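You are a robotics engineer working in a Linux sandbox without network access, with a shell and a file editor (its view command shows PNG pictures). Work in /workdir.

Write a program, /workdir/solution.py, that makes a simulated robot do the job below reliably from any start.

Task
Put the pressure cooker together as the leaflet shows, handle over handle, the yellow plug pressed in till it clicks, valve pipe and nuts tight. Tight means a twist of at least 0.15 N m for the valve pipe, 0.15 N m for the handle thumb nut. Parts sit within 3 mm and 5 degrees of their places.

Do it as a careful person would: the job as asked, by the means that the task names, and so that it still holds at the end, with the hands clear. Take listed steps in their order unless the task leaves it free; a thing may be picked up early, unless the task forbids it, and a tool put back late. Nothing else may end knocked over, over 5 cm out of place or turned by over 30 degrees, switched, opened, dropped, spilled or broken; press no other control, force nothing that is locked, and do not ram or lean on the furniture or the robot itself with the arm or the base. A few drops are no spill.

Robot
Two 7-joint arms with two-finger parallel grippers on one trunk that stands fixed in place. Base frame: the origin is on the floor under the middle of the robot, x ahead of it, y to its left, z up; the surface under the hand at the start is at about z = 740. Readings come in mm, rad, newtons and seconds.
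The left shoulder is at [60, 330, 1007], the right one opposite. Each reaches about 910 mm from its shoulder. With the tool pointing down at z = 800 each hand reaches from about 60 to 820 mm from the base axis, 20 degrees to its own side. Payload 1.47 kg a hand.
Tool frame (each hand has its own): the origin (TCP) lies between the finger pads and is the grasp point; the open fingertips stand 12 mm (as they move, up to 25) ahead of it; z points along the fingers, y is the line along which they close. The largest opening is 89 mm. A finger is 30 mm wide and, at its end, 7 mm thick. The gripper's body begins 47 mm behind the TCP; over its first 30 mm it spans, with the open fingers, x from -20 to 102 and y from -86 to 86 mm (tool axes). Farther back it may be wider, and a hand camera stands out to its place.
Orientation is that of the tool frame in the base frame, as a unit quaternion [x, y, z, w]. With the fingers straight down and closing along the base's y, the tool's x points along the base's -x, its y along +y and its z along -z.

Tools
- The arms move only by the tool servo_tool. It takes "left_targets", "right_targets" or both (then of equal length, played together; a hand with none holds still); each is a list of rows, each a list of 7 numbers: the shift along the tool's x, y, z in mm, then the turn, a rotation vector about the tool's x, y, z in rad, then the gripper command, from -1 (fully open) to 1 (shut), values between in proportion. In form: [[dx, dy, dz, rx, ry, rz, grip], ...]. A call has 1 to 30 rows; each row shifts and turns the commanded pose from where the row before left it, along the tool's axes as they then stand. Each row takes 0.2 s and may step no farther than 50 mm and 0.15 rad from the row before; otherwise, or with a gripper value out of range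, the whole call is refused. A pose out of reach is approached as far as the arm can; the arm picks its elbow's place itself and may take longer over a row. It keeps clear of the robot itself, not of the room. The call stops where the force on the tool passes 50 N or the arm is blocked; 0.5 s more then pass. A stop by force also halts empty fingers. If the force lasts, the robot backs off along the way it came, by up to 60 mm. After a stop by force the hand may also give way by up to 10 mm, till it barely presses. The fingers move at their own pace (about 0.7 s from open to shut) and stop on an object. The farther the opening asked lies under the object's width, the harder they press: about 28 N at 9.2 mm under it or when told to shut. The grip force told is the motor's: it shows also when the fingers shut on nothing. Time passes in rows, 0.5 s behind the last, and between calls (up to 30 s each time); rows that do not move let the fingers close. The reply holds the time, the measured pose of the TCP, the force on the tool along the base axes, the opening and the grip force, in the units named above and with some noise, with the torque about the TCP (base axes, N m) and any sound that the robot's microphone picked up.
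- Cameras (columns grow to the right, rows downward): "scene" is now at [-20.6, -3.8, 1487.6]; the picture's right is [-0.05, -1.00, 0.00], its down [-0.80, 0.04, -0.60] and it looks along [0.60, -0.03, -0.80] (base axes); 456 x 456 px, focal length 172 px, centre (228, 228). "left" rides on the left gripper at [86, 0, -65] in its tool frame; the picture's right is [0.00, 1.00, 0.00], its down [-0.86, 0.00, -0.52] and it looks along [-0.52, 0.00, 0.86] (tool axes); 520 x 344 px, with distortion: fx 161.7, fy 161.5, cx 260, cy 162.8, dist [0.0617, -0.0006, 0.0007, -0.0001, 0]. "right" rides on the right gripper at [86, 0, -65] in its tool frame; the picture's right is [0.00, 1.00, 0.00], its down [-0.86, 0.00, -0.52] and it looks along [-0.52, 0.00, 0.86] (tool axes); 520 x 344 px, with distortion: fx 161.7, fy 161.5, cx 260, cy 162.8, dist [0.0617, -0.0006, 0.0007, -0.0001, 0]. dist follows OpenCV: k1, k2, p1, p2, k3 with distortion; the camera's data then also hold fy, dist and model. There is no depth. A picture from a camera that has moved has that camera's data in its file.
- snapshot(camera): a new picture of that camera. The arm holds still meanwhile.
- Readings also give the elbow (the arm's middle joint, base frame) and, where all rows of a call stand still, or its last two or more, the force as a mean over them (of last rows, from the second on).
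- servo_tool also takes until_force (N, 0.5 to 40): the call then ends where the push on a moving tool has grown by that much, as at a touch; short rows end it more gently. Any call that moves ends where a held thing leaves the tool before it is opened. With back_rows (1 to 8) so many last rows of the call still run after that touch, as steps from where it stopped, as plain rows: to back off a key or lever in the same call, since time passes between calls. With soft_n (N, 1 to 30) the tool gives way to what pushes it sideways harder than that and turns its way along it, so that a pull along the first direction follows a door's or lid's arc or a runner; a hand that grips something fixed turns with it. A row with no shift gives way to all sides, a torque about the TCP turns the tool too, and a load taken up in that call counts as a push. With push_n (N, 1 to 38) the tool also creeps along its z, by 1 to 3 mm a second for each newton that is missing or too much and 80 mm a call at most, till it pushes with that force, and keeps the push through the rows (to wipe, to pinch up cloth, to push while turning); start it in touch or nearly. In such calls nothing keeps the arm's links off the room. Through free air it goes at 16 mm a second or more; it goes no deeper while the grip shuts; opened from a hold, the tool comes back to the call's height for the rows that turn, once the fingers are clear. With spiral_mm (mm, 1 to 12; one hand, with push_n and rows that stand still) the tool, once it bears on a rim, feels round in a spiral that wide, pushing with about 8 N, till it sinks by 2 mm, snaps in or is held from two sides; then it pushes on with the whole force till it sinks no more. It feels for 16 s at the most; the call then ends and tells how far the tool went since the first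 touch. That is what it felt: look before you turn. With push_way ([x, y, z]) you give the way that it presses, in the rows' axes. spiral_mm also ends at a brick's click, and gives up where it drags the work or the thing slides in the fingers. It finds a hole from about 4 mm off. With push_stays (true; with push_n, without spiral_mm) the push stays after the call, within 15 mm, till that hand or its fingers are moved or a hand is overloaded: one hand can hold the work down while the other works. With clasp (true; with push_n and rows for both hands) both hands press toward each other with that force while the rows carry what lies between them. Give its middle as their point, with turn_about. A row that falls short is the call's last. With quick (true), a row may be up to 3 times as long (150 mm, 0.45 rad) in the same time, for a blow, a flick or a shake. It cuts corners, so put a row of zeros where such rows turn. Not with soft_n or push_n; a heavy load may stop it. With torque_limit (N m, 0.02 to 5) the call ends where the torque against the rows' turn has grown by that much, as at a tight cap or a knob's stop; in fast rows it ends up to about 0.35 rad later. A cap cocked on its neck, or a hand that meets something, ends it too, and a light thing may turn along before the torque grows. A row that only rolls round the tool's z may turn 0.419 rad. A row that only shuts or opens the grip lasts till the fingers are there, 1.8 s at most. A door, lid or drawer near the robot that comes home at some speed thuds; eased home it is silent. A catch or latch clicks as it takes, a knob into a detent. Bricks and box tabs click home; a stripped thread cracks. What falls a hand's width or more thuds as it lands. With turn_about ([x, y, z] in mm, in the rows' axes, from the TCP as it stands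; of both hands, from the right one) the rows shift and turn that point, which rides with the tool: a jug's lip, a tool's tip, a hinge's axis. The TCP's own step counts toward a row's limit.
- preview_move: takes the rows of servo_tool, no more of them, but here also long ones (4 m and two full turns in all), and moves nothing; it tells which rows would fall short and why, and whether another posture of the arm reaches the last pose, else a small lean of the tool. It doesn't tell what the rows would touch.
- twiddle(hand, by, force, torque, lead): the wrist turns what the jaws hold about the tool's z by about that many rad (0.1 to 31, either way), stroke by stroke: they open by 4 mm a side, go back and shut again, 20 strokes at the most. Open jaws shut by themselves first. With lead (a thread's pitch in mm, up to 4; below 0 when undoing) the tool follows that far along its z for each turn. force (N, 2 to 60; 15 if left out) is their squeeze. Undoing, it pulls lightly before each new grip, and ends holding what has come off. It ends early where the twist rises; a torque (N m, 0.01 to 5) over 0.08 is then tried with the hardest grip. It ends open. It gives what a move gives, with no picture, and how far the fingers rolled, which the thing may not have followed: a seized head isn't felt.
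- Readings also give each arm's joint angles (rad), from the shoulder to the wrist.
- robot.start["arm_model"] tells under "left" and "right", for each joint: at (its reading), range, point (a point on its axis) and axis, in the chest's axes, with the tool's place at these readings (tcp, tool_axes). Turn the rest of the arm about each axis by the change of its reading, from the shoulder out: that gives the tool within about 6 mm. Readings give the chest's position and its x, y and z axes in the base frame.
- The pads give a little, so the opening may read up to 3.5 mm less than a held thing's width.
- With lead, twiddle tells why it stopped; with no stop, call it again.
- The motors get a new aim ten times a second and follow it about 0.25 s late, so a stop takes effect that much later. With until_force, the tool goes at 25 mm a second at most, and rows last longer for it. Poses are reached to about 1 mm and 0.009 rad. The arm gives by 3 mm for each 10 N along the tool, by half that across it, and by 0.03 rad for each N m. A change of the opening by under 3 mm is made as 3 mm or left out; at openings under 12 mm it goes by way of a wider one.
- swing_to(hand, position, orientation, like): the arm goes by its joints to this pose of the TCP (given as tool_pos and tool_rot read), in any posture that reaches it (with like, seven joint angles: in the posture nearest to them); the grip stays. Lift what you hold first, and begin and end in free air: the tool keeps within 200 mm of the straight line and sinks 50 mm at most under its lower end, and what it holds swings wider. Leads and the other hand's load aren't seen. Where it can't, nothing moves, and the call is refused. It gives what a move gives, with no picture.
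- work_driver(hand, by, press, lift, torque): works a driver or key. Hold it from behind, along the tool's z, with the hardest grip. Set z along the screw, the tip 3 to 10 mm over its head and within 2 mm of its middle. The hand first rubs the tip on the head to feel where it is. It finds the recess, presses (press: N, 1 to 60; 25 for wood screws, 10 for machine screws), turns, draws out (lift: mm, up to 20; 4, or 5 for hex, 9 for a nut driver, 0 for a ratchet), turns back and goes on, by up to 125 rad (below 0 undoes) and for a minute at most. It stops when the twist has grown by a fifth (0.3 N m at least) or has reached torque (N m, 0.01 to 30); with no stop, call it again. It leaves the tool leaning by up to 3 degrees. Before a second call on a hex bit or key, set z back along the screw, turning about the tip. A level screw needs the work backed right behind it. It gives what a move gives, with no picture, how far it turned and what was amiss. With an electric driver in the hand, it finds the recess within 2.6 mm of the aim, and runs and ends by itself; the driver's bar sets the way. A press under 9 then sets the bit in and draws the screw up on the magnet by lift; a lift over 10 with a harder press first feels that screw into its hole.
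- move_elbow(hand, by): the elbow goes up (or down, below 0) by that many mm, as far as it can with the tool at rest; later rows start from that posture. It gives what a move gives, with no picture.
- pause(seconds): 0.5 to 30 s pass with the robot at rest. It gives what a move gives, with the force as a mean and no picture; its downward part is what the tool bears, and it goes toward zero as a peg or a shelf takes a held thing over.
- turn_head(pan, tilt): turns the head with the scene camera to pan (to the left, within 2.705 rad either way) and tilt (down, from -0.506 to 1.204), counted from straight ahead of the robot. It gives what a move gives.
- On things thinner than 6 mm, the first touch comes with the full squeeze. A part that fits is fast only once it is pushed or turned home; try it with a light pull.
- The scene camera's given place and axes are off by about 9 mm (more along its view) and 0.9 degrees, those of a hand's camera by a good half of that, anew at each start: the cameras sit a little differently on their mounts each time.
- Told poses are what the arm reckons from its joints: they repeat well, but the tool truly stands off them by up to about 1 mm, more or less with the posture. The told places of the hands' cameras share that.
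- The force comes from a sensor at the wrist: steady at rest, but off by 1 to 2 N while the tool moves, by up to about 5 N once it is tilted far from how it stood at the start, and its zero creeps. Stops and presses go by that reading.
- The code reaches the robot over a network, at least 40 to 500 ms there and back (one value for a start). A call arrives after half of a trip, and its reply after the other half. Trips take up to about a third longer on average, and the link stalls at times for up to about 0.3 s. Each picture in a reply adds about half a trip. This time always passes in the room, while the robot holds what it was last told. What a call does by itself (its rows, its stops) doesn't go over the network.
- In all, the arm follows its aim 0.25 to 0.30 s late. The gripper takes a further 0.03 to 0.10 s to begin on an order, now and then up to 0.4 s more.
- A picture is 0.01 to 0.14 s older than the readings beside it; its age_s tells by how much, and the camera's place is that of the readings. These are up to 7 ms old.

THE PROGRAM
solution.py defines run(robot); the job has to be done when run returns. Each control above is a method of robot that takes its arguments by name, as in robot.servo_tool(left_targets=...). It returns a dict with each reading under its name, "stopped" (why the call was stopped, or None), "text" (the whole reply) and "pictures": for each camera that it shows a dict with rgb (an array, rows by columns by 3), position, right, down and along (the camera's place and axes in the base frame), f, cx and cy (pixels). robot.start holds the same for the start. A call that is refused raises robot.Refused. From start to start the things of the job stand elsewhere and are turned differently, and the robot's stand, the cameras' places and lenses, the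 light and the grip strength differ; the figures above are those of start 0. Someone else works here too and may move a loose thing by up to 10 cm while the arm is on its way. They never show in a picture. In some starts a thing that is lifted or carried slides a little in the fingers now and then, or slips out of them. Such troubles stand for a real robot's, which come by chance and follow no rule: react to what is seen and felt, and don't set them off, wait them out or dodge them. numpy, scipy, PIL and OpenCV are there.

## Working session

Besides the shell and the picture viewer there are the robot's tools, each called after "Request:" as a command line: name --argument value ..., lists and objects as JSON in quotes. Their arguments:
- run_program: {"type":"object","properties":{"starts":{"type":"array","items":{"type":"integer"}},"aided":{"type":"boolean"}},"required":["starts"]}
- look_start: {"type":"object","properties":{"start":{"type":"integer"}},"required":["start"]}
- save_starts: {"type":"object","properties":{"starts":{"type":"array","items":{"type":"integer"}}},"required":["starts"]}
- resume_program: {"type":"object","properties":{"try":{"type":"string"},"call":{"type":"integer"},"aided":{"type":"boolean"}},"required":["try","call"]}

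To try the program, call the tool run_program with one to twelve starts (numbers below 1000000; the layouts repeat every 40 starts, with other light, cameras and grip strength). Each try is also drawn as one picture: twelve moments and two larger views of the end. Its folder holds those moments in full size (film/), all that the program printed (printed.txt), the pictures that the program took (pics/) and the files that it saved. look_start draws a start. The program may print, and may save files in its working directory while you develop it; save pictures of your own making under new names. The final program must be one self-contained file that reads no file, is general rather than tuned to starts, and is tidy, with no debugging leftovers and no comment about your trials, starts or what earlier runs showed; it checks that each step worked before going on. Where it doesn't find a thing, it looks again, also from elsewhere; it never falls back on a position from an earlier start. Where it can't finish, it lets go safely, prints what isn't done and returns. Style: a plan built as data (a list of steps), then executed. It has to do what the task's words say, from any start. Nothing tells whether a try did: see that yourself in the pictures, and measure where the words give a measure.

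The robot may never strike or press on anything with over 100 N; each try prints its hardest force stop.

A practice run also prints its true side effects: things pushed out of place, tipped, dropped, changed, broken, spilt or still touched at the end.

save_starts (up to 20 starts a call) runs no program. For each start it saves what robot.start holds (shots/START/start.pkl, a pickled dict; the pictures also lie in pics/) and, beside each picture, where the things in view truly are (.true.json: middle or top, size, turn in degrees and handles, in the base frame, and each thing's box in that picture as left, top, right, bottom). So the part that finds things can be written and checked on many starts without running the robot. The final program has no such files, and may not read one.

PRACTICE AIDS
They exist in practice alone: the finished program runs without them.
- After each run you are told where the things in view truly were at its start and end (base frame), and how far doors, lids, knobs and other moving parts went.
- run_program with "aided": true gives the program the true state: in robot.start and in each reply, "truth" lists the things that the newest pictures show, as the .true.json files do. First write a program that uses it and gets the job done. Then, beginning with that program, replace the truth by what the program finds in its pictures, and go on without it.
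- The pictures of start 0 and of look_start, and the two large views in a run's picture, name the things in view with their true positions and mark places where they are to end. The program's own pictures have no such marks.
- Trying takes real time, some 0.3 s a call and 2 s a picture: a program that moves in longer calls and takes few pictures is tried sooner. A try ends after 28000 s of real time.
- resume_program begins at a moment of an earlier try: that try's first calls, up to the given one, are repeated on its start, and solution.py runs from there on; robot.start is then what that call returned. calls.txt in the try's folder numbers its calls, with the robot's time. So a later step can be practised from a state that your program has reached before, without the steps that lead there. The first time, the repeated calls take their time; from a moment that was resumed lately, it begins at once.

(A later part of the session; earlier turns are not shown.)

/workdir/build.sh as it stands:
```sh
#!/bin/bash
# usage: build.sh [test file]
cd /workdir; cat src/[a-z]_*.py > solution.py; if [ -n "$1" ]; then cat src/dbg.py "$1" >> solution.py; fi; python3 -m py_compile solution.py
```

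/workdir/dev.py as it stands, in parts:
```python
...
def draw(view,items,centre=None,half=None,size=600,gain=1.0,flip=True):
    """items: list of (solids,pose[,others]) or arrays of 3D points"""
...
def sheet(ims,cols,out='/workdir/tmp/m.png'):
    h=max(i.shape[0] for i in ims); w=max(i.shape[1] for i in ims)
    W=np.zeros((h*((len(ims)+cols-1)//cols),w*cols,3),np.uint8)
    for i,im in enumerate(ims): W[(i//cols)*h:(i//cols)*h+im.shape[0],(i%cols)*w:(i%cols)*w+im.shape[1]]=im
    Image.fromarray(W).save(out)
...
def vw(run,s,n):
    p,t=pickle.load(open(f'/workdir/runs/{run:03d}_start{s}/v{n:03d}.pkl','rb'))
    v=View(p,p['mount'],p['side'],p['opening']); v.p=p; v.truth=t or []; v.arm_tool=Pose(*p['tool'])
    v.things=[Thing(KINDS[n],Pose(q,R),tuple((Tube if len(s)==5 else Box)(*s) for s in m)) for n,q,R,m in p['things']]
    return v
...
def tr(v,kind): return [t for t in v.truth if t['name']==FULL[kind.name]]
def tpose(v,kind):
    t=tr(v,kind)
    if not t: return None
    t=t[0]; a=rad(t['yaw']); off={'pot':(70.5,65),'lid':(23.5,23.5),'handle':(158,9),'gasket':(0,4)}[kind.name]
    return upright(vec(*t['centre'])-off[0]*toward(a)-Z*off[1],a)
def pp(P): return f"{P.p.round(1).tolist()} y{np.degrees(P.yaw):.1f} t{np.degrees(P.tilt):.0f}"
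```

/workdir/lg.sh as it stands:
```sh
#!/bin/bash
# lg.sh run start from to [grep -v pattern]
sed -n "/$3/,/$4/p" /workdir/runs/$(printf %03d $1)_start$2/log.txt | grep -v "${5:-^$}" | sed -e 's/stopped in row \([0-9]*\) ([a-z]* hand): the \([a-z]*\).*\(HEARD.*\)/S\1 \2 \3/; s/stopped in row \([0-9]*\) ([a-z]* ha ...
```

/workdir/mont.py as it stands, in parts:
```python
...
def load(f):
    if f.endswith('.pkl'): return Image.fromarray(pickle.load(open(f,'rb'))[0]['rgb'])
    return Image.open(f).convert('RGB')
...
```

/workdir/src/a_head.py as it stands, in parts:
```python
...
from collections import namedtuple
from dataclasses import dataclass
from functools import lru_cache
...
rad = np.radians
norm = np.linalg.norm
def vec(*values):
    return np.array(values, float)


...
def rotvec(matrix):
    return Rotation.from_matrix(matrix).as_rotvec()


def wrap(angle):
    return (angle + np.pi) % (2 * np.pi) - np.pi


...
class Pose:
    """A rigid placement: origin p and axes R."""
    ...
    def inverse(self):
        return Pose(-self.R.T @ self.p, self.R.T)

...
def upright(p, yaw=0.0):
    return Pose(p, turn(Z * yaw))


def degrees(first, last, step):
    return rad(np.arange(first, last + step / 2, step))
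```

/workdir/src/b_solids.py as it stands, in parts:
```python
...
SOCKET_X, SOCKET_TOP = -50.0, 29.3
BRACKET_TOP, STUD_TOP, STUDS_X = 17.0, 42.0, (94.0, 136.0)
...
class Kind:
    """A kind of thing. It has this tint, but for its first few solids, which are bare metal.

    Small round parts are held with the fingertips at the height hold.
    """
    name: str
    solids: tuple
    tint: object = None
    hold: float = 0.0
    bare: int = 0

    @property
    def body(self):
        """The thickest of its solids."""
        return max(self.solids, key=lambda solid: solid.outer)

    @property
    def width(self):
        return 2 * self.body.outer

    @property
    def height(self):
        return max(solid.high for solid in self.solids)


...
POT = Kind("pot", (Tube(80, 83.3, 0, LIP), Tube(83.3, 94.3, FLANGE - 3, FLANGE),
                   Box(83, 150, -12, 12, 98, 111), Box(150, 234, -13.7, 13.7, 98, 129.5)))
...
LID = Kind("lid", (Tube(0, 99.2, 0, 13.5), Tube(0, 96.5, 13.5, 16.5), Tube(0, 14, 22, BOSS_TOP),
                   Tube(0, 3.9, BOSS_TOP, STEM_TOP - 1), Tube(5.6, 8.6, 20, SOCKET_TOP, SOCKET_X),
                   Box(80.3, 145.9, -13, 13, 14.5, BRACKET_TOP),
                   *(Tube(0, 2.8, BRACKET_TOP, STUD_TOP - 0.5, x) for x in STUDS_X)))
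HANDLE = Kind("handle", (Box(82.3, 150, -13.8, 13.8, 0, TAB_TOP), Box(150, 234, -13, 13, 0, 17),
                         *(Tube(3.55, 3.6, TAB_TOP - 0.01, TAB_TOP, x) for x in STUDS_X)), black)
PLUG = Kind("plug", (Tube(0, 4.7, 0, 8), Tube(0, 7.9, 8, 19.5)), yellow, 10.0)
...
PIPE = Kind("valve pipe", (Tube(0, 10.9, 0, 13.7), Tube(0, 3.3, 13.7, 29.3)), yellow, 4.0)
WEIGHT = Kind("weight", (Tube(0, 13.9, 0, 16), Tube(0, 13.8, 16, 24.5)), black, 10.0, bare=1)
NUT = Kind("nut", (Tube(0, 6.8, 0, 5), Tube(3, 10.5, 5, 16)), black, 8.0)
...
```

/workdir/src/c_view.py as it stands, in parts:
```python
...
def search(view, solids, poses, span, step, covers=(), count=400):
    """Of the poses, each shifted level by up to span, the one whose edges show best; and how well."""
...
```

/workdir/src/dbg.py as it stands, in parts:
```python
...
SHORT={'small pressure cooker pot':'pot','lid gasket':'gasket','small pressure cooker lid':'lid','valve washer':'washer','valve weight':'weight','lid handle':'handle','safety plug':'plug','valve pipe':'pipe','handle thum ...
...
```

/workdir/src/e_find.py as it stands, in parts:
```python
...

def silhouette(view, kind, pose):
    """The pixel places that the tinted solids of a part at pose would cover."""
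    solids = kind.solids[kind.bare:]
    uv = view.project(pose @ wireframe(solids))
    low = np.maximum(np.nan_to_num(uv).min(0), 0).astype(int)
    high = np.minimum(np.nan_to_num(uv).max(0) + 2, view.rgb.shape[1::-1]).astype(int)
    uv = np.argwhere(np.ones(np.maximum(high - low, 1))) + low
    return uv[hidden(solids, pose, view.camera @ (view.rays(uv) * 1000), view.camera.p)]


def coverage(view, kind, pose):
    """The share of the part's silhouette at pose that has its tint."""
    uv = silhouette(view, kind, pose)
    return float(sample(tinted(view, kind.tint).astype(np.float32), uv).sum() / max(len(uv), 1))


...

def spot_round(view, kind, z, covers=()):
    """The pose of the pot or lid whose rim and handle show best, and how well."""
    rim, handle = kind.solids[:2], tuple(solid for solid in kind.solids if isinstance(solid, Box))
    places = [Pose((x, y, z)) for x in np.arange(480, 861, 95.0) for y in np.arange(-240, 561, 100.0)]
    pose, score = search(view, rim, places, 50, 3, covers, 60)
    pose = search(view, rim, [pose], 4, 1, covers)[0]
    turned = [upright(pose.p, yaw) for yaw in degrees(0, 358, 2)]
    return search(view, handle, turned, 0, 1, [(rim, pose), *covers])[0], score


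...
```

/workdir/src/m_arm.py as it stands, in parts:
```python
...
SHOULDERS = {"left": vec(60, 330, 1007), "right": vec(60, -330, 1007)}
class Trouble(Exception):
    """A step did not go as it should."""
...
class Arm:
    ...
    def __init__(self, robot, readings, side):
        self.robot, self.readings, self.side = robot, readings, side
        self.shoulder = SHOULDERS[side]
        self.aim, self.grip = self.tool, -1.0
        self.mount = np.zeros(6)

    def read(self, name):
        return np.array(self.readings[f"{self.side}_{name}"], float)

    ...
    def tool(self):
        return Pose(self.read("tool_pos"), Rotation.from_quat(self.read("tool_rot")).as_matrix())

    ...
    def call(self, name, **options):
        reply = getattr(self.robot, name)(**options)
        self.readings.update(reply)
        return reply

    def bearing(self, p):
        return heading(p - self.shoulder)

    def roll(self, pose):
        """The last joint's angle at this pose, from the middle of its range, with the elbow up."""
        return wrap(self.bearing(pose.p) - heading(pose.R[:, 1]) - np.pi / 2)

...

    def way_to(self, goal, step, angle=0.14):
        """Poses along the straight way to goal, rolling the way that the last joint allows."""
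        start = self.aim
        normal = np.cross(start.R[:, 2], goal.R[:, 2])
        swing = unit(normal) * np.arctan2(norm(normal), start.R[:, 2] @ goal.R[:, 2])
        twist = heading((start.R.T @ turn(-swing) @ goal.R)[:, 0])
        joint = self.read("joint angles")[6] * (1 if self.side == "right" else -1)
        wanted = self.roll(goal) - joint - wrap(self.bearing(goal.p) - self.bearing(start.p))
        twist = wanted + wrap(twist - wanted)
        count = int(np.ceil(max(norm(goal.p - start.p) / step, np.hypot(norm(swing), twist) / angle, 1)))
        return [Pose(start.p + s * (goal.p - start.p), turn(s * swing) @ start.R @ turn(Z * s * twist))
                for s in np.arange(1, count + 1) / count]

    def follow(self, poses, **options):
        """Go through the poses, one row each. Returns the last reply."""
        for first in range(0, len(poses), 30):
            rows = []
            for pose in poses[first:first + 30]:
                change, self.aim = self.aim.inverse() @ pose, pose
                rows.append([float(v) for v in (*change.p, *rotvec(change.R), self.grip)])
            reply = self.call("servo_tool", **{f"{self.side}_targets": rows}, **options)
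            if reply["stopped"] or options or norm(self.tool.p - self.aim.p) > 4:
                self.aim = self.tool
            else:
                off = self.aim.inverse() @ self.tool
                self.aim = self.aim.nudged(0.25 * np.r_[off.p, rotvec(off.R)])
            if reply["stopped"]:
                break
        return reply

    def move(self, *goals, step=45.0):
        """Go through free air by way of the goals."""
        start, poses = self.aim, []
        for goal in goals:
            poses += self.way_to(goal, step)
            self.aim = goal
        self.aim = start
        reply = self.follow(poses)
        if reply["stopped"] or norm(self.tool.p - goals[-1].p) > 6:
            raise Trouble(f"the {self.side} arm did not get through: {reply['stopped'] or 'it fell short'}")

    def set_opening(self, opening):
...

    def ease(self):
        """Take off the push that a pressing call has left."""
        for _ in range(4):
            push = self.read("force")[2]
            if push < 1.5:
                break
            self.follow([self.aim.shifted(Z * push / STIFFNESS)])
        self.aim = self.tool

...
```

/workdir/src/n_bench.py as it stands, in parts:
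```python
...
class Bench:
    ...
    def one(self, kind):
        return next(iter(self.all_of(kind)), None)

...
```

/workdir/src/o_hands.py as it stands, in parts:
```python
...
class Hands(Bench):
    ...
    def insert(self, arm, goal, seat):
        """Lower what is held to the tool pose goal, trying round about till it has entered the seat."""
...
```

```bash
cd /workdir && python3 -c "
from dev import *
for s,ns in ((5,(22,25,26,27,30)),(13,range(22,30)),(3,range(22,29))):
  for n in ns:
    v=vw(28,s,n); print(s,n,v.p['where'][-2:],[(k.name,pp(tpose(v,k)),tr(v,k)[0]['tilt']) for k in (POT,LID) if tr(v,k)])
"; grep -n "servo" runs/028_start5/calls.txt | awk '$0~/ 1[67][0-9]\./' | cut -c1-150 | head -20; W=200 ./lg.sh 28 22 "===== press the plug" "recover" "coverage\|small" | tail -22
```

```text
5 22 ['inspect', 'look_over'] [('pot', '[520.5, 29.8, 740.0] y179.0 t0', 0), ('lid', '[663.4, 396.0, 743.5] y-175.0 t0', 0)]
5 25 ['<module>', 'set_lid'] [('pot', '[520.5, 29.8, 740.0] y179.0 t0', 0), ('lid', '[519.5, 32.0, 894.5] y180.0 t0', 0)]
5 26 ['inspect', 'look_over'] [('pot', '[521.5, 29.0, 740.0] y-180.0 t0', 0), ('lid', '[522.8, 27.2, 853.5] y158.0 t0', 0)]
5 27 ['inspect', 'look_over'] [('pot', '[521.5, 29.0, 740.0] y-180.0 t0', 0), ('lid', '[522.8, 27.2, 853.5] y158.0 t0', 0)]
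5 30 ['inspect', 'look_over'] [('pot', '[521.5, 29.0, 740.0] y-180.0 t0', 0), ('lid', '[522.8, 27.2, 853.5] y158.0 t0', 0)]
13 22 ['inspect', 'look_over'] [('pot', '[520.5, 0.0, 740.0] y-180.0 t0', 0), ('lid', '[678.5, 332.2, 743.5] y-177.0 t0', 0)]
13 23 ['inspect', 'look_over'] [('pot', '[520.5, 0.0, 740.0] y-180.0 t0', 0), ('lid', '[678.5, 332.2, 743.5] y-177.0 t0', 0)]
13 24 ['set_lid', 'take'] [('pot', '[520.5, 0.0, 740.0] y-180.0 t0', 0), ('lid', '[678.5, 332.2, 743.5] y-177.0 t0', 0)]
13 25 ['<module>', 'set_lid'] [('pot', '[520.5, 0.0, 740.0] y-180.0 t0', 0), ('lid', '[521.4, 1.0, 888.5] y-175.0 t0', 3)]
13 26 ['inspect', 'look_over'] [('pot', '[520.5, 0.0, 740.0] y-180.0 t0', 0), ('lid', '[521.4, 1.0, 853.5] y-175.0 t0', 0)]
13 27 ['inspect', 'look_over'] [('pot', '[520.5, 0.0, 740.0] y-180.0 t0', 0), ('lid', '[521.4, 1.0, 853.5] y-175.0 t0', 0)]
13 28 ['inspect', 'look_over'] [('pot', '[520.5, 0.0, 740.0] y-180.0 t0', 0), ('lid', '[521.4, 1.0, 853.5] y-175.0 t0', 0)]
13 29 ['fetch', 'take'] [('pot', '[520.5, 0.0, 740.0] y-180.0 t0', 0), ('lid', '[521.4, 1.0, 853.5] y-175.0 t0', 0)]
3 22 ['gauge_left', 'gauge'] [('pot', '[521.5, -0.0, 740.0] y180.0 t0', 0), ('lid', '[680.8, 334.3, 743.5] y166.0 t0', 0)]
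3 23 ['gauge_left', 'gauge'] [('pot', '[521.5, -0.0, 740.0] y180.0 t0', 0), ('lid', '[680.8, 334.3, 743.5] y166.0 t0', 0)]
3 24 ['gauge_left', 'gauge'] [('pot', '[521.5, -0.0, 740.0] y180.0 t0', 0), ('lid', '[680.8, 334.3, 743.5] y166.0 t0', 0)]
3 25 ['gauge_left', 'gauge'] [('pot', '[521.5, -0.0, 740.0] y180.0 t0', 0), ('lid', '[680.8, 334.3, 743.5] y166.0 t0', 0)]
3 26 ['inspect', 'look_over'] [('pot', '[521.5, -0.0, 740.0] y180.0 t0', 0), ('lid', '[680.8, 334.3, 743.5] y166.0 t0', 0)]
3 27 ['inspect', 'look_over'] [('pot', '[521.5, -0.0, 740.0] y180.0 t0', 0), ('lid', '[680.8, 334.3, 743.5] y166.0 t0', 0)]
3 28 ['set_lid', 'take'] [('pot', '[521.5, -0.0, 740.0] y180.0 t0', 0), ('lid', '[680.8, 334.3, 743.5] y166.0 t0', 0)]
77:77 160.3 s servo_tool
79:79 162.6 s servo_tool
80:80 163.7 s servo_tool
81:81 164.7 s servo_tool
82:82 165.7 s servo_tool
83:83 166.8 s servo_tool
84:84 171.8 s servo_tool
85:85 173.1 s servo_tool
86:86 174.3 s servo_tool
87:87 176.0 s servo_tool
89:89 179.7 s servo_tool
 337.6 . left  [ 469.9 400. 1008.4] F [0.8 0.2 0.3] Tz -0.02 w 50.4 
 337.6 look #61 left [469.9,400.0,1008.4] y0.1 t160 w 50.4 | 
 339.9 . right  [ 470.5 -250.3 1008.8] F [ 0.2 0.1 -0.3] Tz -0.03 w 14.0 
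 339.9 look #62 right [470.5,-250.3,1008.8] y0.1 t160 w 14.0 | 
 341.5 . left  [ 399.2 450.3 1019.3] F [ 0.5 -0.4 -0.2] Tz -0.01 w 50.4 
 344.2 . right  [ 490.4 69.7 1038.5] F [-0.1 0.3 -0.1] Tz -0.03 w 14.0 
 344.2 look #63 right [490.4,69.7,1038.5] y-0.1 t160 w 14.0 | 
 348.9 look #64 right [618.6,-321.4,820.4] y0.0 t180 w 14.0 | weight[625,-285,757]y-90t0 pipe[685,-320,759]y-90t0
 348.9 fit [685.3,-320.1,744.0] y0.0 t0 share 0.84
 348.9 > survey [ 70. -70. -20.]
 351.9 . left  [ 630.5 258.9 1007.9] F [ 0.9 -0.2 0.2] Tz -0.01 w 50.4 
 351.9 look #65 left [630.5,258.9,1007.9] y0.0 t160 w 50.4 | 
 354.1 . right  [ 630.2 -391.1 1008.6] F [-0.1 0.5 -0.7] Tz -0.06 w 14.0 
 354.1 look #66 right [630.2,-391.1,1008.6] y0.0 t160 w 14.0 | 
 357.3 . left  [ 400.5 449.6 1020.1] F [0.6 0.2 0.1] Tz 0.0 w 50.4 
 360.7 . right  [ 649.7 -70.4 1038.2] F [ 0. 0.4 -0.2] Tz -0.05 w 14.0 
 360.7 look #67 right [649.7,-70.4,1038.2] y0.0 t160 w 14.0 | 
 365.2 look #68 right [617.9,-321.1,823.2] y0.1 t180 w 14.0 | weight[625,-285,757]y-90t0 pipe[685,-320,759]y-90t0
 365.2 fit [685.4,-320.2,744.0] y0.0 t0 share 0.90
 365.2 ! find Trouble(the plug was not found)
 365.2 !!!!! press the plug in Trouble(the plug was not found)
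 365.2 > recover
```

```bash
cd /workdir && cat > tmp/x1.py <<'EOF'
def run(robot):
    def T(tag):
        r=robot.snapshot(camera='scene')
        print(tag,[(SHORT[t['name']],t['centre'],t['yaw'],t['tilt']) for t in r['truth'] if SHORT.get(t['name']) in('pot','lid')])
    T('resumed')
    for k in range(3):
        robot.pause(seconds=1); T('pause')
    r=robot.servo_tool(left_targets=[[0,0,0,0,0,0,-0.126]]); T('open')
    r=robot.servo_tool(left_targets=[[0,0,-15,0,0,0,-0.126]]*2); T('up')
    r=robot.pause(seconds=2); T('up')
EOF
./build.sh tmp/x1.py; sed -n 76,88p runs/028_start5/calls.txt
```

```text
76 156.0 s servo_tool
77 160.3 s servo_tool
78 160.6 s snapshot
79 162.6 s servo_tool
80 163.7 s servo_tool
81 164.7 s servo_tool
82 165.7 s servo_tool
83 166.8 s servo_tool
84 171.8 s servo_tool
85 173.1 s servo_tool
86 174.3 s servo_tool
87 176.0 s servo_tool
88 176.3 s snapshot
```

Request:
resume_program --try "028_start5" --call 84 --aided true

```text
start 5: the program ran to its end; ended at 186 s after 13 calls; force stops 0; side effects: none; picture: runs/029_start5/film.png
truly, at the start (base frame, mm): small pressure cooker pot middle [617.0, 77.0, 805.0], turned -90.0 degrees; lid gasket middle [660.0, -244.0, 756.0], turned -93.0 degrees; small pressure cooker lid middle [640.0, 394.0, 767.0], turned -175.0 degrees; valve washer middle [687.0, -210.0, 753.0], turned -93.0 degrees; valve weight middle [498.0, -299.0, 757.0], turned 99.0 degrees; lid handle middle [489.0, 380.0, 753.0], turned -85.0 degrees; safety plug middle [490.0, -331.0, 752.0], turned -159.0 degrees; valve pipe middle [678.0, -280.0, 759.0], turned -93.0 degrees; handle thumb nut middle [511.0, -137.0, 752.0], turned 35.0 degrees; handle thumb nut middle [527.0, -245.0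, 752.0], turned 14.0 degrees; beige tray middle [610.0, -241.0, 746.0], turned -93.0 degrees; brown tray middle [613.0, 392.0, 746.0], turned -85.0 degrees
truly, at the end (base frame, mm): small pressure cooker pot middle [450.0, 31.0, 805.0], turned 179.0 degrees; lid gasket middle [520.0, 30.0, 861.0], turned -93.0 degrees; small pressure cooker lid middle [497.0, 30.0, 877.0], turned 180.0 degrees; valve washer middle [687.0, -210.0, 753.0], turned -93.0 degrees; valve weight middle [498.0, -299.0, 757.0], turned 99.0 degrees; lid handle middle [489.0, 380.0, 753.0], turned -85.0 degrees; safety plug middle [489.0, -330.0, 752.0], turned 110.0 degrees; valve pipe middle [678.0, -280.0, 759.0], turned -93.0 degrees; handle thumb nut middle [511.0, -137.0, 752.0], turned 35.0 degrees; handle thumb nut middle [527.0, -245.0, 752.0], turned 14.0 degrees; beige tray middle [610.0, -241.0, 746.0], turned -93.0 degrees; yellow t-shirt middle [712.0, -501.0, 762.0], its own corners (two of the hem, then the upper outer ends) [[661.0, -524.0, 743.0], [716.0, -495.0, 742.0], [744.0, -562.0, 741.0], [668.0, -386.0, 741.0]], the middle of its top edge [757.0, -465.0, 742.0], 22% lying open; brown tray middle [613.0, 392.0, 746.0], turned -85.0 degrees
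resumed [('pot', [450.0, 31.0, 805.0], 179.0, 0), ('lid', [497.0, 30.0, 877.0], 180.0, 0)]
pause [('pot', [450.0, 31.0, 805.0], 179.0, 0), ('lid', [497.0, 30.0, 877.0], 180.0, 0)]
pause [('pot', [450.0, 31.0, 805.0], 179.0, 0), ('lid', [497.0, 30.0, 877.0], 180.0, 0)]
pause [('pot', [450.0, 31.0, 805.0], 179.0, 0), ('lid', [497.0, 30.0, 877.0], 180.0, 0)]
open [('pot', [450.0, 31.0, 805.0], 179.0, 0), ('lid', [497.0, 30.0, 877.0], 180.0, 0)]
up [('pot', [450.0, 31.0, 805.0], 179.0, 0), ('lid', [497.0, 30.0, 877.0], 180.0, 0)]
up [('pot', [450.0, 31.0, 805.0], 179.0, 0), ('lid', [497.0, 30.0, 877.0], 180.0, 0)]
```

```bash
cd /workdir && cat > tmp/x1.py <<'EOF'
def run(robot):
    def T(tag):
        r=robot.snapshot(camera='scene')
        print(tag,[(SHORT[t['name']],t['centre'],t['yaw'],t['tilt']) for t in r['truth'] if SHORT.get(t['name']) in('pot','lid')])
    T('resumed')
    r=robot.servo_tool(left_targets=[[0,0,-45,0,0,0,-0.126]]*2); T('up'); print(r['left_tool_pos'])
    r=robot.servo_tool(left_targets=[[35,0,0,0,0,0,-0.126]]*2); T('side'); print(r['left_tool_pos'])
    r=robot.servo_tool(left_targets=[[0,0,20,0,0,0,-0.126]]*2); T('down'); print(r['left_tool_pos'])
EOF
./build.sh tmp/x1.py
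```

```text
(no output)
```

Request:
resume_program --try "028_start5" --call 86 --aided true

```text
start 5: the program ran to its end; ended at 180 s after 7 calls; force stops 0; side effects: none; picture: runs/030_start5/film.png
truly, at the start (base frame, mm): small pressure cooker pot middle [617.0, 77.0, 805.0], turned -90.0 degrees; lid gasket middle [660.0, -244.0, 756.0], turned -93.0 degrees; small pressure cooker lid middle [640.0, 394.0, 767.0], turned -175.0 degrees; valve washer middle [687.0, -210.0, 753.0], turned -93.0 degrees; valve weight middle [498.0, -299.0, 757.0], turned 99.0 degrees; lid handle middle [489.0, 380.0, 753.0], turned -85.0 degrees; safety plug middle [490.0, -331.0, 752.0], turned -159.0 degrees; valve pipe middle [678.0, -280.0, 759.0], turned -93.0 degrees; handle thumb nut middle [511.0, -137.0, 752.0], turned 35.0 degrees; handle thumb nut middle [527.0, -245.0, 752.0], turned 14.0 degrees; beige tray middle [610.0, -241.0, 746.0], turned -93.0 degrees; brown tray middle [613.0, 392.0, 746.0], turned -85.0 degrees
truly, at the end (base frame, mm): small pressure cooker pot middle [451.0, 29.0, 805.0], turned -180.0 degrees; small pressure cooker lid middle [501.0, 36.0, 877.0], turned 158.0 degrees; valve weight middle [498.0, -299.0, 757.0], turned 99.0 degrees; lid handle middle [489.0, 380.0, 753.0], turned -85.0 degrees; safety plug middle [489.0, -330.0, 752.0], turned 110.0 degrees; handle thumb nut middle [511.0, -137.0, 752.0], turned 35.0 degrees; handle thumb nut middle [527.0, -245.0, 752.0], turned 14.0 degrees; beige tray middle [610.0, -241.0, 746.0], turned -93.0 degrees; yellow t-shirt middle [712.0, -501.0, 762.0], its own corners (two of the hem, then the upper outer ends) [[661.0, -524.0, 743.0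], [716.0, -495.0, 742.0], [744.0, -562.0, 741.0], [668.0, -386.0, 741.0]], the middle of its top edge [757.0, -465.0, 742.0], 22% lying open; brown tray middle [613.0, 392.0, 746.0], turned -85.0 degrees; cooker leaflet middle [997.0, 124.0, 873.0], turned -89.0 degrees
resumed [('pot', [451.0, 29.0, 805.0], -180.0, 0), ('lid', [501.0, 36.0, 877.0], 158.0, 0)]
up [('pot', [451.0, 29.0, 805.0], -180.0, 0), ('lid', [501.0, 36.0, 877.0], 158.0, 0)]
[520.7, 30.9, 1020.0]
side [('pot', [451.0, 29.0, 805.0], -180.0, 0), ('lid', [501.0, 36.0, 877.0], 158.0, 0)]
[590.7, 23.6, 1019.6]
down [('pot', [451.0, 29.0, 805.0], -180.0, 0), ('lid', [501.0, 36.0, 877.0], 158.0, 0)]
[590.1, 23.9, 980.7]
```

```bash
cd /workdir && cat > tmp/x1.py <<'EOF'
def run(robot):
    def T(tag):
        r=robot.snapshot(camera='scene')
        print(tag,[(SHORT[t['name']],t['centre'],t['yaw'],t['tilt']) for t in r['truth'] if SHORT.get(t['name']) in('pot','lid')])
    T('resumed'); print(robot.start['text'][:900])
    robot.pause(seconds=1); T('pause')
    r=robot.servo_tool(left_targets=[[0,0,-15,0,0,0,-0.126]]*2); T('up'); print(r['left_tool_pos'])
EOF
./build.sh tmp/x1.py
```

```text
(no output)
```

Request:
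resume_program --try "028_start5" --call 85 --aided true

```text
start 5: the program ran to its end; ended at 178 s after 5 calls; force stops 0; side effects: none; picture: runs/031_start5/film.png
truly, at the start (base frame, mm): small pressure cooker pot middle [617.0, 77.0, 805.0], turned -90.0 degrees; lid gasket middle [660.0, -244.0, 756.0], turned -93.0 degrees; small pressure cooker lid middle [640.0, 394.0, 767.0], turned -175.0 degrees; valve washer middle [687.0, -210.0, 753.0], turned -93.0 degrees; valve weight middle [498.0, -299.0, 757.0], turned 99.0 degrees; lid handle middle [489.0, 380.0, 753.0], turned -85.0 degrees; safety plug middle [490.0, -331.0, 752.0], turned -159.0 degrees; valve pipe middle [678.0, -280.0, 759.0], turned -93.0 degrees; handle thumb nut middle [511.0, -137.0, 752.0], turned 35.0 degrees; handle thumb nut middle [527.0, -245.0, 752.0], turned 14.0 degrees; beige tray middle [610.0, -241.0, 746.0], turned -93.0 degrees; brown tray middle [613.0, 392.0, 746.0], turned -85.0 degrees
truly, at the end (base frame, mm): small pressure cooker pot middle [451.0, 29.0, 805.0], turned -180.0 degrees; small pressure cooker lid middle [501.0, 36.0, 877.0], turned 158.0 degrees; valve weight middle [498.0, -299.0, 757.0], turned 99.0 degrees; lid handle middle [489.0, 380.0, 753.0], turned -85.0 degrees; safety plug middle [489.0, -330.0, 752.0], turned 110.0 degrees; handle thumb nut middle [511.0, -137.0, 752.0], turned 35.0 degrees; handle thumb nut middle [527.0, -245.0, 752.0], turned 14.0 degrees; beige tray middle [610.0, -241.0, 746.0], turned -93.0 degrees; yellow t-shirt middle [712.0, -501.0, 762.0], its own corners (two of the hem, then the upper outer ends) [[661.0, -524.0, 743.0], [716.0, -495.0, 742.0], [744.0, -562.0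, 741.0], [668.0, -386.0, 741.0]], the middle of its top edge [757.0, -465.0, 742.0], 22% lying open; brown tray middle [613.0, 392.0, 746.0], turned -85.0 degrees
resumed [('pot', [451.0, 29.0, 805.0], -180.0, 0), ('lid', [501.0, 36.0, 877.0], 158.0, 0)]
t: 173.1
left_tool_pos: [521.1, 30.6, 900.6]
left_tool_rot: [0.999, -0.051, 0.0, 0.0]
left_force: [0.1, 0.4, -0.1]
left_mean force: [0.22, 0.3, -0.29]
left_wrist_torque: [-0.06, 0.0, 0.0]
left_gripper_width: 50.3
left_grip_force: 0.1
left_joint angles: [1.363, 0.496, -0.925, 1.798, 0.449, 1.073, 0.176]
left_elbow: [135.1, 175.1, 1250.0]
right_tool_pos: [400.5, -448.7, 1019.9]
right_tool_rot: [1.0, 0.0, 0.0, 0.0]
right_force: [0.0, -0.1, -0.3]
right_mean force: [-0.01, -0.08, -0.15]
right_wrist_torque: [0.01, 0.02, 0.0]
right_gripper_width: 19.5
right_grip_force: 0.1
right_joint angles: [0.808, -0.709, -0.874, 2.246, -0.527, 1.421, 0.157]
right_elbow: [-25.0, -477.1, 1251.0]
left joints allow a turn about the tool's z of: [3.491, -3.142]
chest position: [-0.2, 0.1, 1006.9]
chest axes: [[1.0, 0.0, 0.0], [0.0, 1.0, 0.0], [0.0, 0.0, 1.0]]
head pan, tilt: [0.122, 0.859]
pause [('pot', [451.0, 29.0, 805.0], -180.0, 0), ('lid', [501.0, 36.0, 877.0], 158.0, 0)]
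up [('pot', [451.0, 29.0, 805.0], -180.0, 0), ('lid', [501.0, 36.0, 877.0], 158.0, 0)]
[520.4, 30.0, 930.5]
```

```bash
cd /workdir && W=190 ./lg.sh 28 22 "===== press the plug" "recover" "coverage\|small" | head -42 | tail -30; python3 -c "
import pickle
from dev import *
st=pickle.load(open('shots/0/start.pkl','rb'))
for s in ('left','right'):
    m=st['arm_model'][s]
    print(s,m.keys() if isinstance(m,dict) else '')
    for j in m['joints']: print(j)
    print(m['tcp'],m['tool_axes'])
"
```

```text
 170.7 . right {uf: 3} [ 529.9 -319.1 770.5] F [-0.1 0.1 0.2] Tz 0.01 w 32.0 S4 force
 171.9 . right  [ 530. -319.2 770.9] F [0.3 0. 0.9] Tz 0.02 w 15.2 
 171.9 < take [-26.3,0.0,22.9] y-0.2 t98
 173.1 > sight right seat plug
 176.2 look #30 right [501.9,-8.0,951.0] y0.2 t180 w 15.2 | gasket[520,-2,861]y-90t0 lid[497,2,877]y172t0 plug[485,-9,929]y-126t82
 176.2 fit [520.3,-1.4,853.3] y170.7 t0 share 0.68
 176.2 fit [520.1,-1.4,853.3] y170.7 t0 share 0.64
 176.2 < sight ([569.5,-9.5,874.6] y170.7 t0,#30)
 180.4 look #31 right [562.0,-27.6,925.7] y70.7 t98 w 15.6 | gasket[520,-2,861]y-90t0 lid[497,2,877]y172t0 plug[569,-10,905]y-99t0
 180.4 > insert right [563.0,-27.4,903.9] y69.5 t98 seat plug
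 184.1 . right {uf: 7} [562.8 -26.9 905.6] F [-0.3 0.2 0.6] Tz -0.05 w 15.6 S9 force
 185.1 . right  [562.7 -26.9 905.4] F [-0.1 0.4 -0.3] Tz -0.08 w 27.6 
 186.1 > sight right seat plug
 195.3 look #32 right [502.5,-10.2,955.0] y177.3 t180 w 27.6 | gasket[520,-2,861]y-90t0 lid[497,2,877]y172t0 plug[570,-9,885]y-99t0
 195.3 fit [519.3,-1.7,853.3] y171.5 t0 share 0.85
 195.3 fit [519.1,-1.7,853.3] y171.5 t0 share 0.76
 195.3 < sight ([568.5,-9.1,874.6] y171.5 t0,#32)
 196.8 . right  [502.3 -10.7 954.6] F [-0.1 0.1 -0.2] Tz 0.0 w 0.0 
 212.6 !!!!! press the plug in Refused(row 1 steps farther than a row can; nothing moved)
 212.6 > recover
 224.7 ===== press the plug in
 224.7 > find plug
 224.7 > survey [0. 0. 0.]
 232.0 . left  [ 560. 330.5 1029.3] F [ 0.8 -0.2 0.4] Tz 0.0 w 50.4 
 232.0 look #33 left [560.0,330.5,1029.3] y0.2 t160 w 50.4 | 
 234.9 . right  [ 560.3 -320.5 1028.6] F [0. 0.2 0. ] Tz -0.03 w 14.0 
 234.9 look #34 right [560.3,-320.5,1028.6] y0.0 t160 w 14.0 | 
 237.7 . left  [ 400.4 449.9 1020.3] F [ 0.1 -0.1 -0.2] Tz -0.01 w 50.4 
 240.4 . right  [ 579.9 -0.7 1059.5] F [ 0.3 0.1 -0.4] Tz -0.03 w 14.0 
 240.4 look #35 right [579.9,-0.7,1059.5] y-0.1 t160 w 14.0 | 
left dict_keys(['at', 'range', 'point', 'axis', 'slides', 'tcp', 'tool_axes'])Traceback (most recent call last):
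  File "<string>", line 8, in <module>
    for j in m['joints']: print(j)
             ~^^^^^^^^^^
KeyError: 'joints'
```

```bash
cd /workdir && python3 -c "
import pickle
from dev import *
st=pickle.load(open('shots/0/start.pkl','rb'))
for s in ('left','right'):
    m=st['arm_model'][s]
    for k,v in m.items(): print(s,k,np.array(v).round(2).tolist())
print([k for k in st])
"
```

```text
left at [0.48, -0.08, 0.05, 1.88, 0.0, 1.34, -2.61]
left range [[-3.05, 3.05], [-2.02, 2.06], [-3.05, 3.05], [-0.05, 3.16], [-3.05, 3.05], [-1.66, 3.11], [-3.05, 3.05]]
left point [[60.0, 330.0, 0.0], [60.0, 330.0, 0.0], [39.4, 340.8, 292.1], [84.4, 314.2, 296.2], [386.8, 135.6, 294.1], [386.8, 135.6, 294.1], [452.3, 97.0, 197.1]]
left axis [[0.0, 0.0, -1.0], [0.47, 0.89, 0.0], [0.07, -0.04, -1.0], [0.51, 0.86, 0.0], [-0.84, 0.49, 0.23], [0.51, 0.86, -0.0], [-0.0, 0.0, 1.0]]Traceback (most recent call last):
  File "<string>", line 7, in <module>
    for k,v in m.items(): print(s,k,np.array(v).round(2).tolist())
                                    ~~~~~~~~~~~~~~~~~^^^
numpy._core._exceptions._UFuncOutputCastingError: Cannot cast ufunc 'multiply' output from dtype('float64') to dtype('bool') with casting rule 'same_kind'
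```

```bash
cd /workdir && cat > tmp/t12.py <<'EOF'
import sys; sys.path.insert(0,'/workdir')
from dev import *
import time
def lid_yaw(view,lid,centre):
    odd=tuple(s for s in lid.solids if isinstance(s,Box) or s.x)
    rnd=tuple(s for s in lid.solids if s not in odd)
    pose=search(view,rnd,[centre],10,1.25,[(odd,centre)][:0],250)[0]
    sc=[]
    for yaw in degrees(0,358,2):
        P=upright(pose.p,yaw)
        sc.append([search(view,grp,[P],0,1,[(rnd,P)])[1] for grp in ([s for s in odd if s.x==SOCKET_X] if 0 else tuple(s for s in odd if not isinstance(s,Box) and s.x<0),tuple(s for s in odd if isinstance(s,Box)),tuple(s for s in odd if not isinstance(s,Box) and s.x>0))])
    return pose,np.array(sc)
for run,s in ((28,5),(28,7),(28,3),(28,13),(28,22)):
    for f in sorted(glob.glob(f'runs/{run:03d}_start{s}/v*.pkl'))[20:60]:
        n=int(f[-7:-4]); v=vw(run,s,n)
        if 'lid' not in v.p['fitted'] or not ('sight' in v.p['where'] ): continue
        T=tpose(v,LID)
        if T is None: continue
        lid=[t for t in v.things if t.kind is LID][0]
        t0=time.time(); pose,sc=lid_yaw(v,lid,lid.pose)
        tot=sc.sum(1); k=tot.argmax(); far=np.abs(wrap(degrees(0,358,2)-rad(2*k)))>rad(8)
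        print(s,n,len(lid.mounted),'true',round(np.degrees(T.yaw))%360,'got',2*k,sc[k],'2nd',2*np.argmax(tot*far),sc[np.argmax(tot*far)],'dxy',(pose.p-T.p)[:2].round(1),round(time.time()-t0,1))
EOF
python3 tmp/t12.py
```

```text
7 31 0 true 175 got 176 [0.43 0.15 0.35] 2nd 82 [0.06 0.25 0.11] dxy [0.2 0.6] 0.5
7 33 0 true 175 got 176 [0.49 0.34 0.52] 2nd 82 [0.06 0.25 0.11] dxy [0.  0.2] 0.5
7 36 2 true 176 got 176 [0.45 0.24 0.31] 2nd 94 [0.02 0.28 0.09] dxy [1.5 0.9] 0.6
7 57 3 true 176 got 176 [0.54 0.22 0.3 ] 2nd 92 [0.04 0.25 0.09] dxy [0.8 1.9] 0.7
7 59 3 true 176 got 176 [0.54 0.37 0.5 ] 2nd 184 [0.09 0.18 0.14] dxy [-0.8  0.1] 0.6
7 60 3 true 58 got 58 [0.55 0.2  0.4 ] 2nd 92 [0.05 0.26 0.09] dxy [0.3 0.4] 0.6
3 34 0 true 181 got 180 [0.28 0.15 0.36] 2nd 188 [0.1  0.15 0.15] dxy [ 0.1 -0.4] 0.5
3 36 0 true 181 got 180 [0.39 0.18 0.43] 2nd 204 [0.1  0.32 0.  ] dxy [-0.3  0.2] 0.5
3 39 2 true 181 got 182 [0.47 0.21 0.29] 2nd 60 [0.06 0.29 0.03] dxy [0.3 0.4] 0.6
3 43 3 true 181 got 182 [0.48 0.16 0.28] 2nd 56 [0.06 0.26 0.01] dxy [-0.8  0.5] 0.6
3 45 3 true 181 got 182 [0.46 0.33 0.47] 2nd 174 [0.1  0.12 0.16] dxy [-0.9  0.5] 0.6
3 46 3 true 154 got 154 [0.49 0.13 0.39] 2nd 174 [0.16 0.09 0.1 ] dxy [-1.3  0.9] 0.6
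3 47 3 true 154 got 154 [0.49 0.12 0.42] 2nd 172 [0.16 0.08 0.13] dxy [-0.7  0.3] 0.6
3 48 3 true 153 got 154 [0.5  0.14 0.43] 2nd 172 [0.17 0.09 0.14] dxy [-0.2  0.3] 0.6
3 49 3 true 153 got 154 [0.47 0.14 0.41] 2nd 172 [0.14 0.08 0.14] dxy [-0.3  0.7] 0.6
3 52 5 true 153 got 154 [0.49 0.15 0.39] 2nd 56 [0.09 0.24 0.05] dxy [-1.   0.5] 0.7
3 56 7 true 153 got 180 [0.   0.14 0.17] 2nd 152 [0.   0.12 0.19] dxy [-0.9  1.3] 0.7
13 30 0 true 185 got 186 [0.36 0.13 0.16] 2nd 178 [0.13 0.25 0.09] dxy [ 1.6 -1.1] 0.5
13 32 0 true 185 got 186 [0.48 0.22 0.44] 2nd 210 [0.1  0.09 0.28] dxy [0.9 0.3] 0.5
13 35 2 true 186 got 186 [0.52 0.19 0.26] 2nd 206 [0.17 0.19 0.04] dxy [-0.1 -0.1] 0.6
13 39 3 true 186 got 186 [0.53 0.18 0.24] 2nd 178 [0.05 0.21 0.12] dxy [-0.   0.2] 0.6
13 41 3 true 186 got 186 [0.53 0.25 0.46] 2nd 206 [0.16 0.21 0.05] dxy [-0.5 -0.1] 0.6
13 42 3 true 276 got 276 [0.49 0.32 0.38] 2nd 58 [0.06 0.24 0.05] dxy [-0.5  0.2] 0.6
13 46 5 true 276 got 276 [0.5  0.34 0.42] 2nd 256 [0.1  0.12 0.11] dxy [ 0.8 -1. ] 0.7
22 30 0 true 172 got 344 [0.21 0.22 0.04] 2nd 172 [0.3  0.13 0.  ] dxy [ 0.6 -0.5] 0.5
22 32 0 true 172 got 172 [0.37 0.45 0.31] 2nd 124 [0.44 0.13 0.06] dxy [-1.2 -0.2] 0.5
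```

```bash
cd /workdir && python3 -c "
from dev import *
ims=[]
for s,n in ((22,30),(22,32),(3,56),(5,26),(7,60),(13,46)):
    v=vw(28,s,n); T=tpose(v,LID); ims.append(draw(v,[],centre=T@vec(30,0,20),half=135,size=420))
sheet(ims,3)"
```

```text
(no output)
```

View /workdir/tmp/m.png

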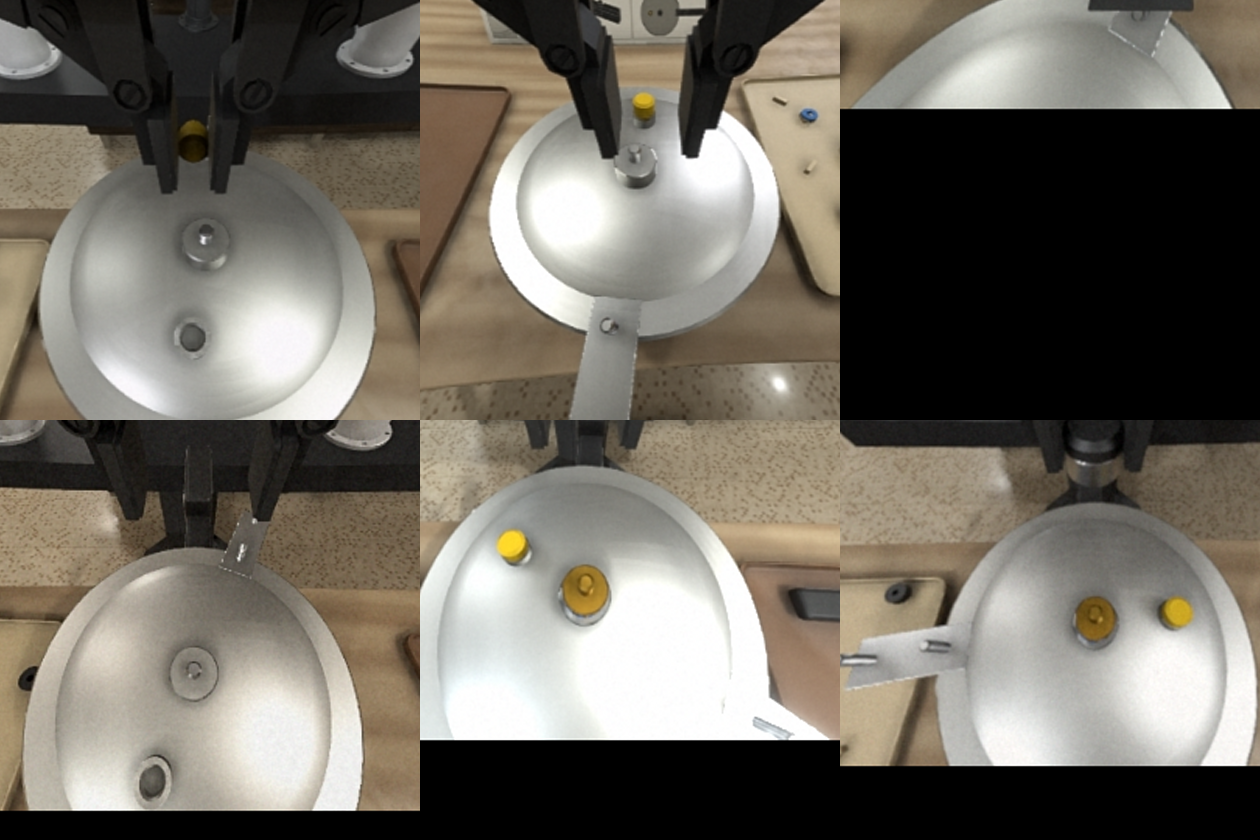

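```bash
cd /workdir && cp -r src tmp/src_ctx3 && python3 - <<'EOF'
import re
def sub(path,a,b,cnt=1):
    s=open(path).read(); assert a in s,(path,a); open(path,'w').write(s.replace(a,b,cnt))
# ---- finding
sub('src/e_find.py','''def silhouette(view, kind, pose):
    """The pixel places that the tinted solids of a part at pose would cover."""
    solids = kind.solids[kind.bare:]
    uv''','''def silhouette(view, solids, pose):
    """The pixel places that the solids at pose would cover."""
    uv''')
sub('src/e_find.py','''    """The share of the part's silhouette at pose that has its tint."""
    uv = silhouette(view, kind, pose)''','''    """The share of the part's silhouette at pose that has its tint."""
    uv = silhouette(view, kind.solids[kind.telling], pose)''')
s=open('src/e_find.py').read().replace('kind.solids[kind.bare:]','kind.solids[kind.telling]'); open('src/e_find.py','w').write(s)
sub('src/b_solids.py','''    """A kind of thing. It has this tint, but for its first few solids, which are bare metal.
''','''    """A kind of thing. The solids in the slice telling have this tint.
''')
sub('src/b_solids.py','    bare: int = 0\n','    telling: slice = field(default_factory=lambda: slice(None))\n')
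sub('src/b_solids.py','black, 10.0, bare=1)','black, 10.0, slice(1, None))')
sub('src/b_solids.py','for x in STUDS_X)), black)','for x in STUDS_X)), black, telling=slice(1))')
sub('src/a_head.py','import dataclass','import dataclass, field')
sub('src/e_find.py','''def spot_round(view, kind, z, covers=()):
    """The pose of the pot or lid whose rim and handle show best, and how well."""
    rim, handle = kind.solids[:2], tuple(solid for solid in kind.solids if isinstance(solid, Box))
    places = [Pose((x, y, z)) for x in np.arange(480, 861, 95.0) for y in np.arange(-240, 561, 100.0)]
    pose, score = search(view, rim, places, 50, 3, covers, 60)
    pose = search(view, rim, [pose], 4, 1, covers)[0]
    turned = [upright(pose.p, yaw) for yaw in degrees(0, 358, 2)]
    return search(view, handle, turned, 0, 1, [(rim, pose), *covers])[0], score
''','''def on_axis(solids):
    return tuple(solid for solid in solids if isinstance(solid, Tube) and not solid.x)


def spot_turn(view, solids, pose, covers=(), bias=0.0):
    """The pose turned about its axis so that the solids off the axis show best, and how well they do.

    bias is the score by which another turn has to beat the present one.
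    """
    boxes = tuple(solid for solid in solids if isinstance(solid, Box))
    rods = [tuple(solid for solid in solids if isinstance(solid, Tube) and side * solid.x > 0) for side in (-1, 1)]
    covers, turns = [(on_axis(solids), pose), *covers], degrees(-180, 178, 2)
    poses = [pose @ upright(np.zeros(3), angle) for angle in turns]
    scores = np.mean([[search(view, group, [turned], 0, 1, covers)[1] for turned in poses]
                      for group in (boxes, *rods) if group], 0)
    choice = np.argmax(scores + bias * (np.abs(turns) < 0.1))
    return poses[choice], float(scores[choice])


def spot_round(view, kind, z, covers=()):
    """The pose of the pot or lid whose rim and handle show best, and how well."""
    rim = kind.solids[:2]
    places = [Pose((x, y, z)) for x in np.arange(480, 861, 95.0) for y in np.arange(-240, 561, 100.0)]
    pose, score = search(view, rim, places, 50, 3, covers, 60)
    return spot_turn(view, kind.solids, search(view, rim, [pose], 4, 1, covers)[0], covers)[0], score
''')
# ---- arm
sub('src/m_arm.py','''        joint = self.read("joint angles")[6] * (1 if self.side == "right" else -1)
''','''        joint = self.sense * self.read("joint angles")[6] if start.R[2, 2] < -0.85 else self.roll(start)
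''')
sub('src/m_arm.py','''        self.shoulder = SHOULDERS[side]
''','''        self.shoulder, self.sense = SHOULDERS[side], 1 if side == "right" else -1
''')
sub('src/m_arm.py','''        self.readings.update(reply)
        return reply
''','''        self.readings.update(reply)
        self.clicks += "snap" in str(reply.get("heard"))
        return reply
''')
sub('src/m_arm.py','''        self.mount = np.zeros(6)
''','''        self.mount, self.clicks = np.zeros(6), 0
''')
sub('src/m_arm.py','''            if reply["stopped"] or options or norm(self.tool.p - self.aim.p) > 4:
''','''            if reply["stopped"] or options or not self.is_at(self.aim):
''')
sub('src/m_arm.py','''    def way_to(''','''    def is_at(self, pose):
        off = pose.inverse() @ self.tool
        return norm(off.p) < 5 and norm(rotvec(off.R)) < 0.06

    def way_to(''')
sub('src/m_arm.py','''        if reply["stopped"] or norm(self.tool.p - goals[-1].p) > 6:
            raise Trouble(f"the {self.side} arm did not get through: {reply['stopped'] or 'it fell short'}")
''','''        if reply["stopped"] or not self.is_at(goals[-1]):
            raise Trouble(f"the {self.side} arm did not get through: {reply['stopped'] or 'it fell short'}")

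    def swing(self, goal):
        """Go to goal by the joints, into the plain posture with the elbow up."""
        like = [self.sense * self.bearing(goal.p), 0, 0, 1.9, 0, 1.3, self.sense * self.roll(goal)]
        self.call("swing_to", hand=self.side, position=goal.p.tolist(),
                  orientation=Rotation.from_matrix(goal.R).as_quat().tolist(), like=[float(angle) for angle in like])
        self.aim = self.tool
''')
sub('src/m_arm.py','''    def ease(self):''','''    def spin(self, angle, step, **options):
        """Roll about the tool's z, by step in each row."""
        angles = np.linspace(0, angle, int(np.ceil(abs(angle) / step)) + 1)[1:]
        return self.follow([self.aim @ upright(np.zeros(3), angle) for angle in angles], **options)

    def ease(self):''')
EOF
python3 -c "
import pickle,numpy as np
from dev import *
st=pickle.load(open('shots/0/start.pkl','rb'))
m=st['arm_model']['right']
for k in ('at','range','axis'): print(k,np.array(m[k]).round(2).tolist())
"; grep -n "joint angles" -m2 runs/031_start5/printed.txt
```

```text
at [-1.48, 0.84, 1.93, 1.87, -0.77, 1.63, -2.6]
range [[-3.05, 3.05], [-2.02, 2.06], [-3.05, 3.05], [-0.05, 3.16], [-3.05, 3.05], [-1.66, 3.11], [-3.05, 3.05]]
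axis [[0.0, 0.0, 1.0], [1.0, 0.09, 0.0], [0.07, -0.74, 0.67], [-0.4, 0.59, 0.7], [0.85, 0.52, 0.05], [-0.52, 0.85, 0.0], [-0.0, 0.0, -1.0]]
10:left_joint angles: [1.363, 0.496, -0.925, 1.798, 0.449, 1.073, 0.176]
19:right_joint angles: [0.808, -0.709, -0.874, 2.246, -0.527, 1.421, 0.157]
```

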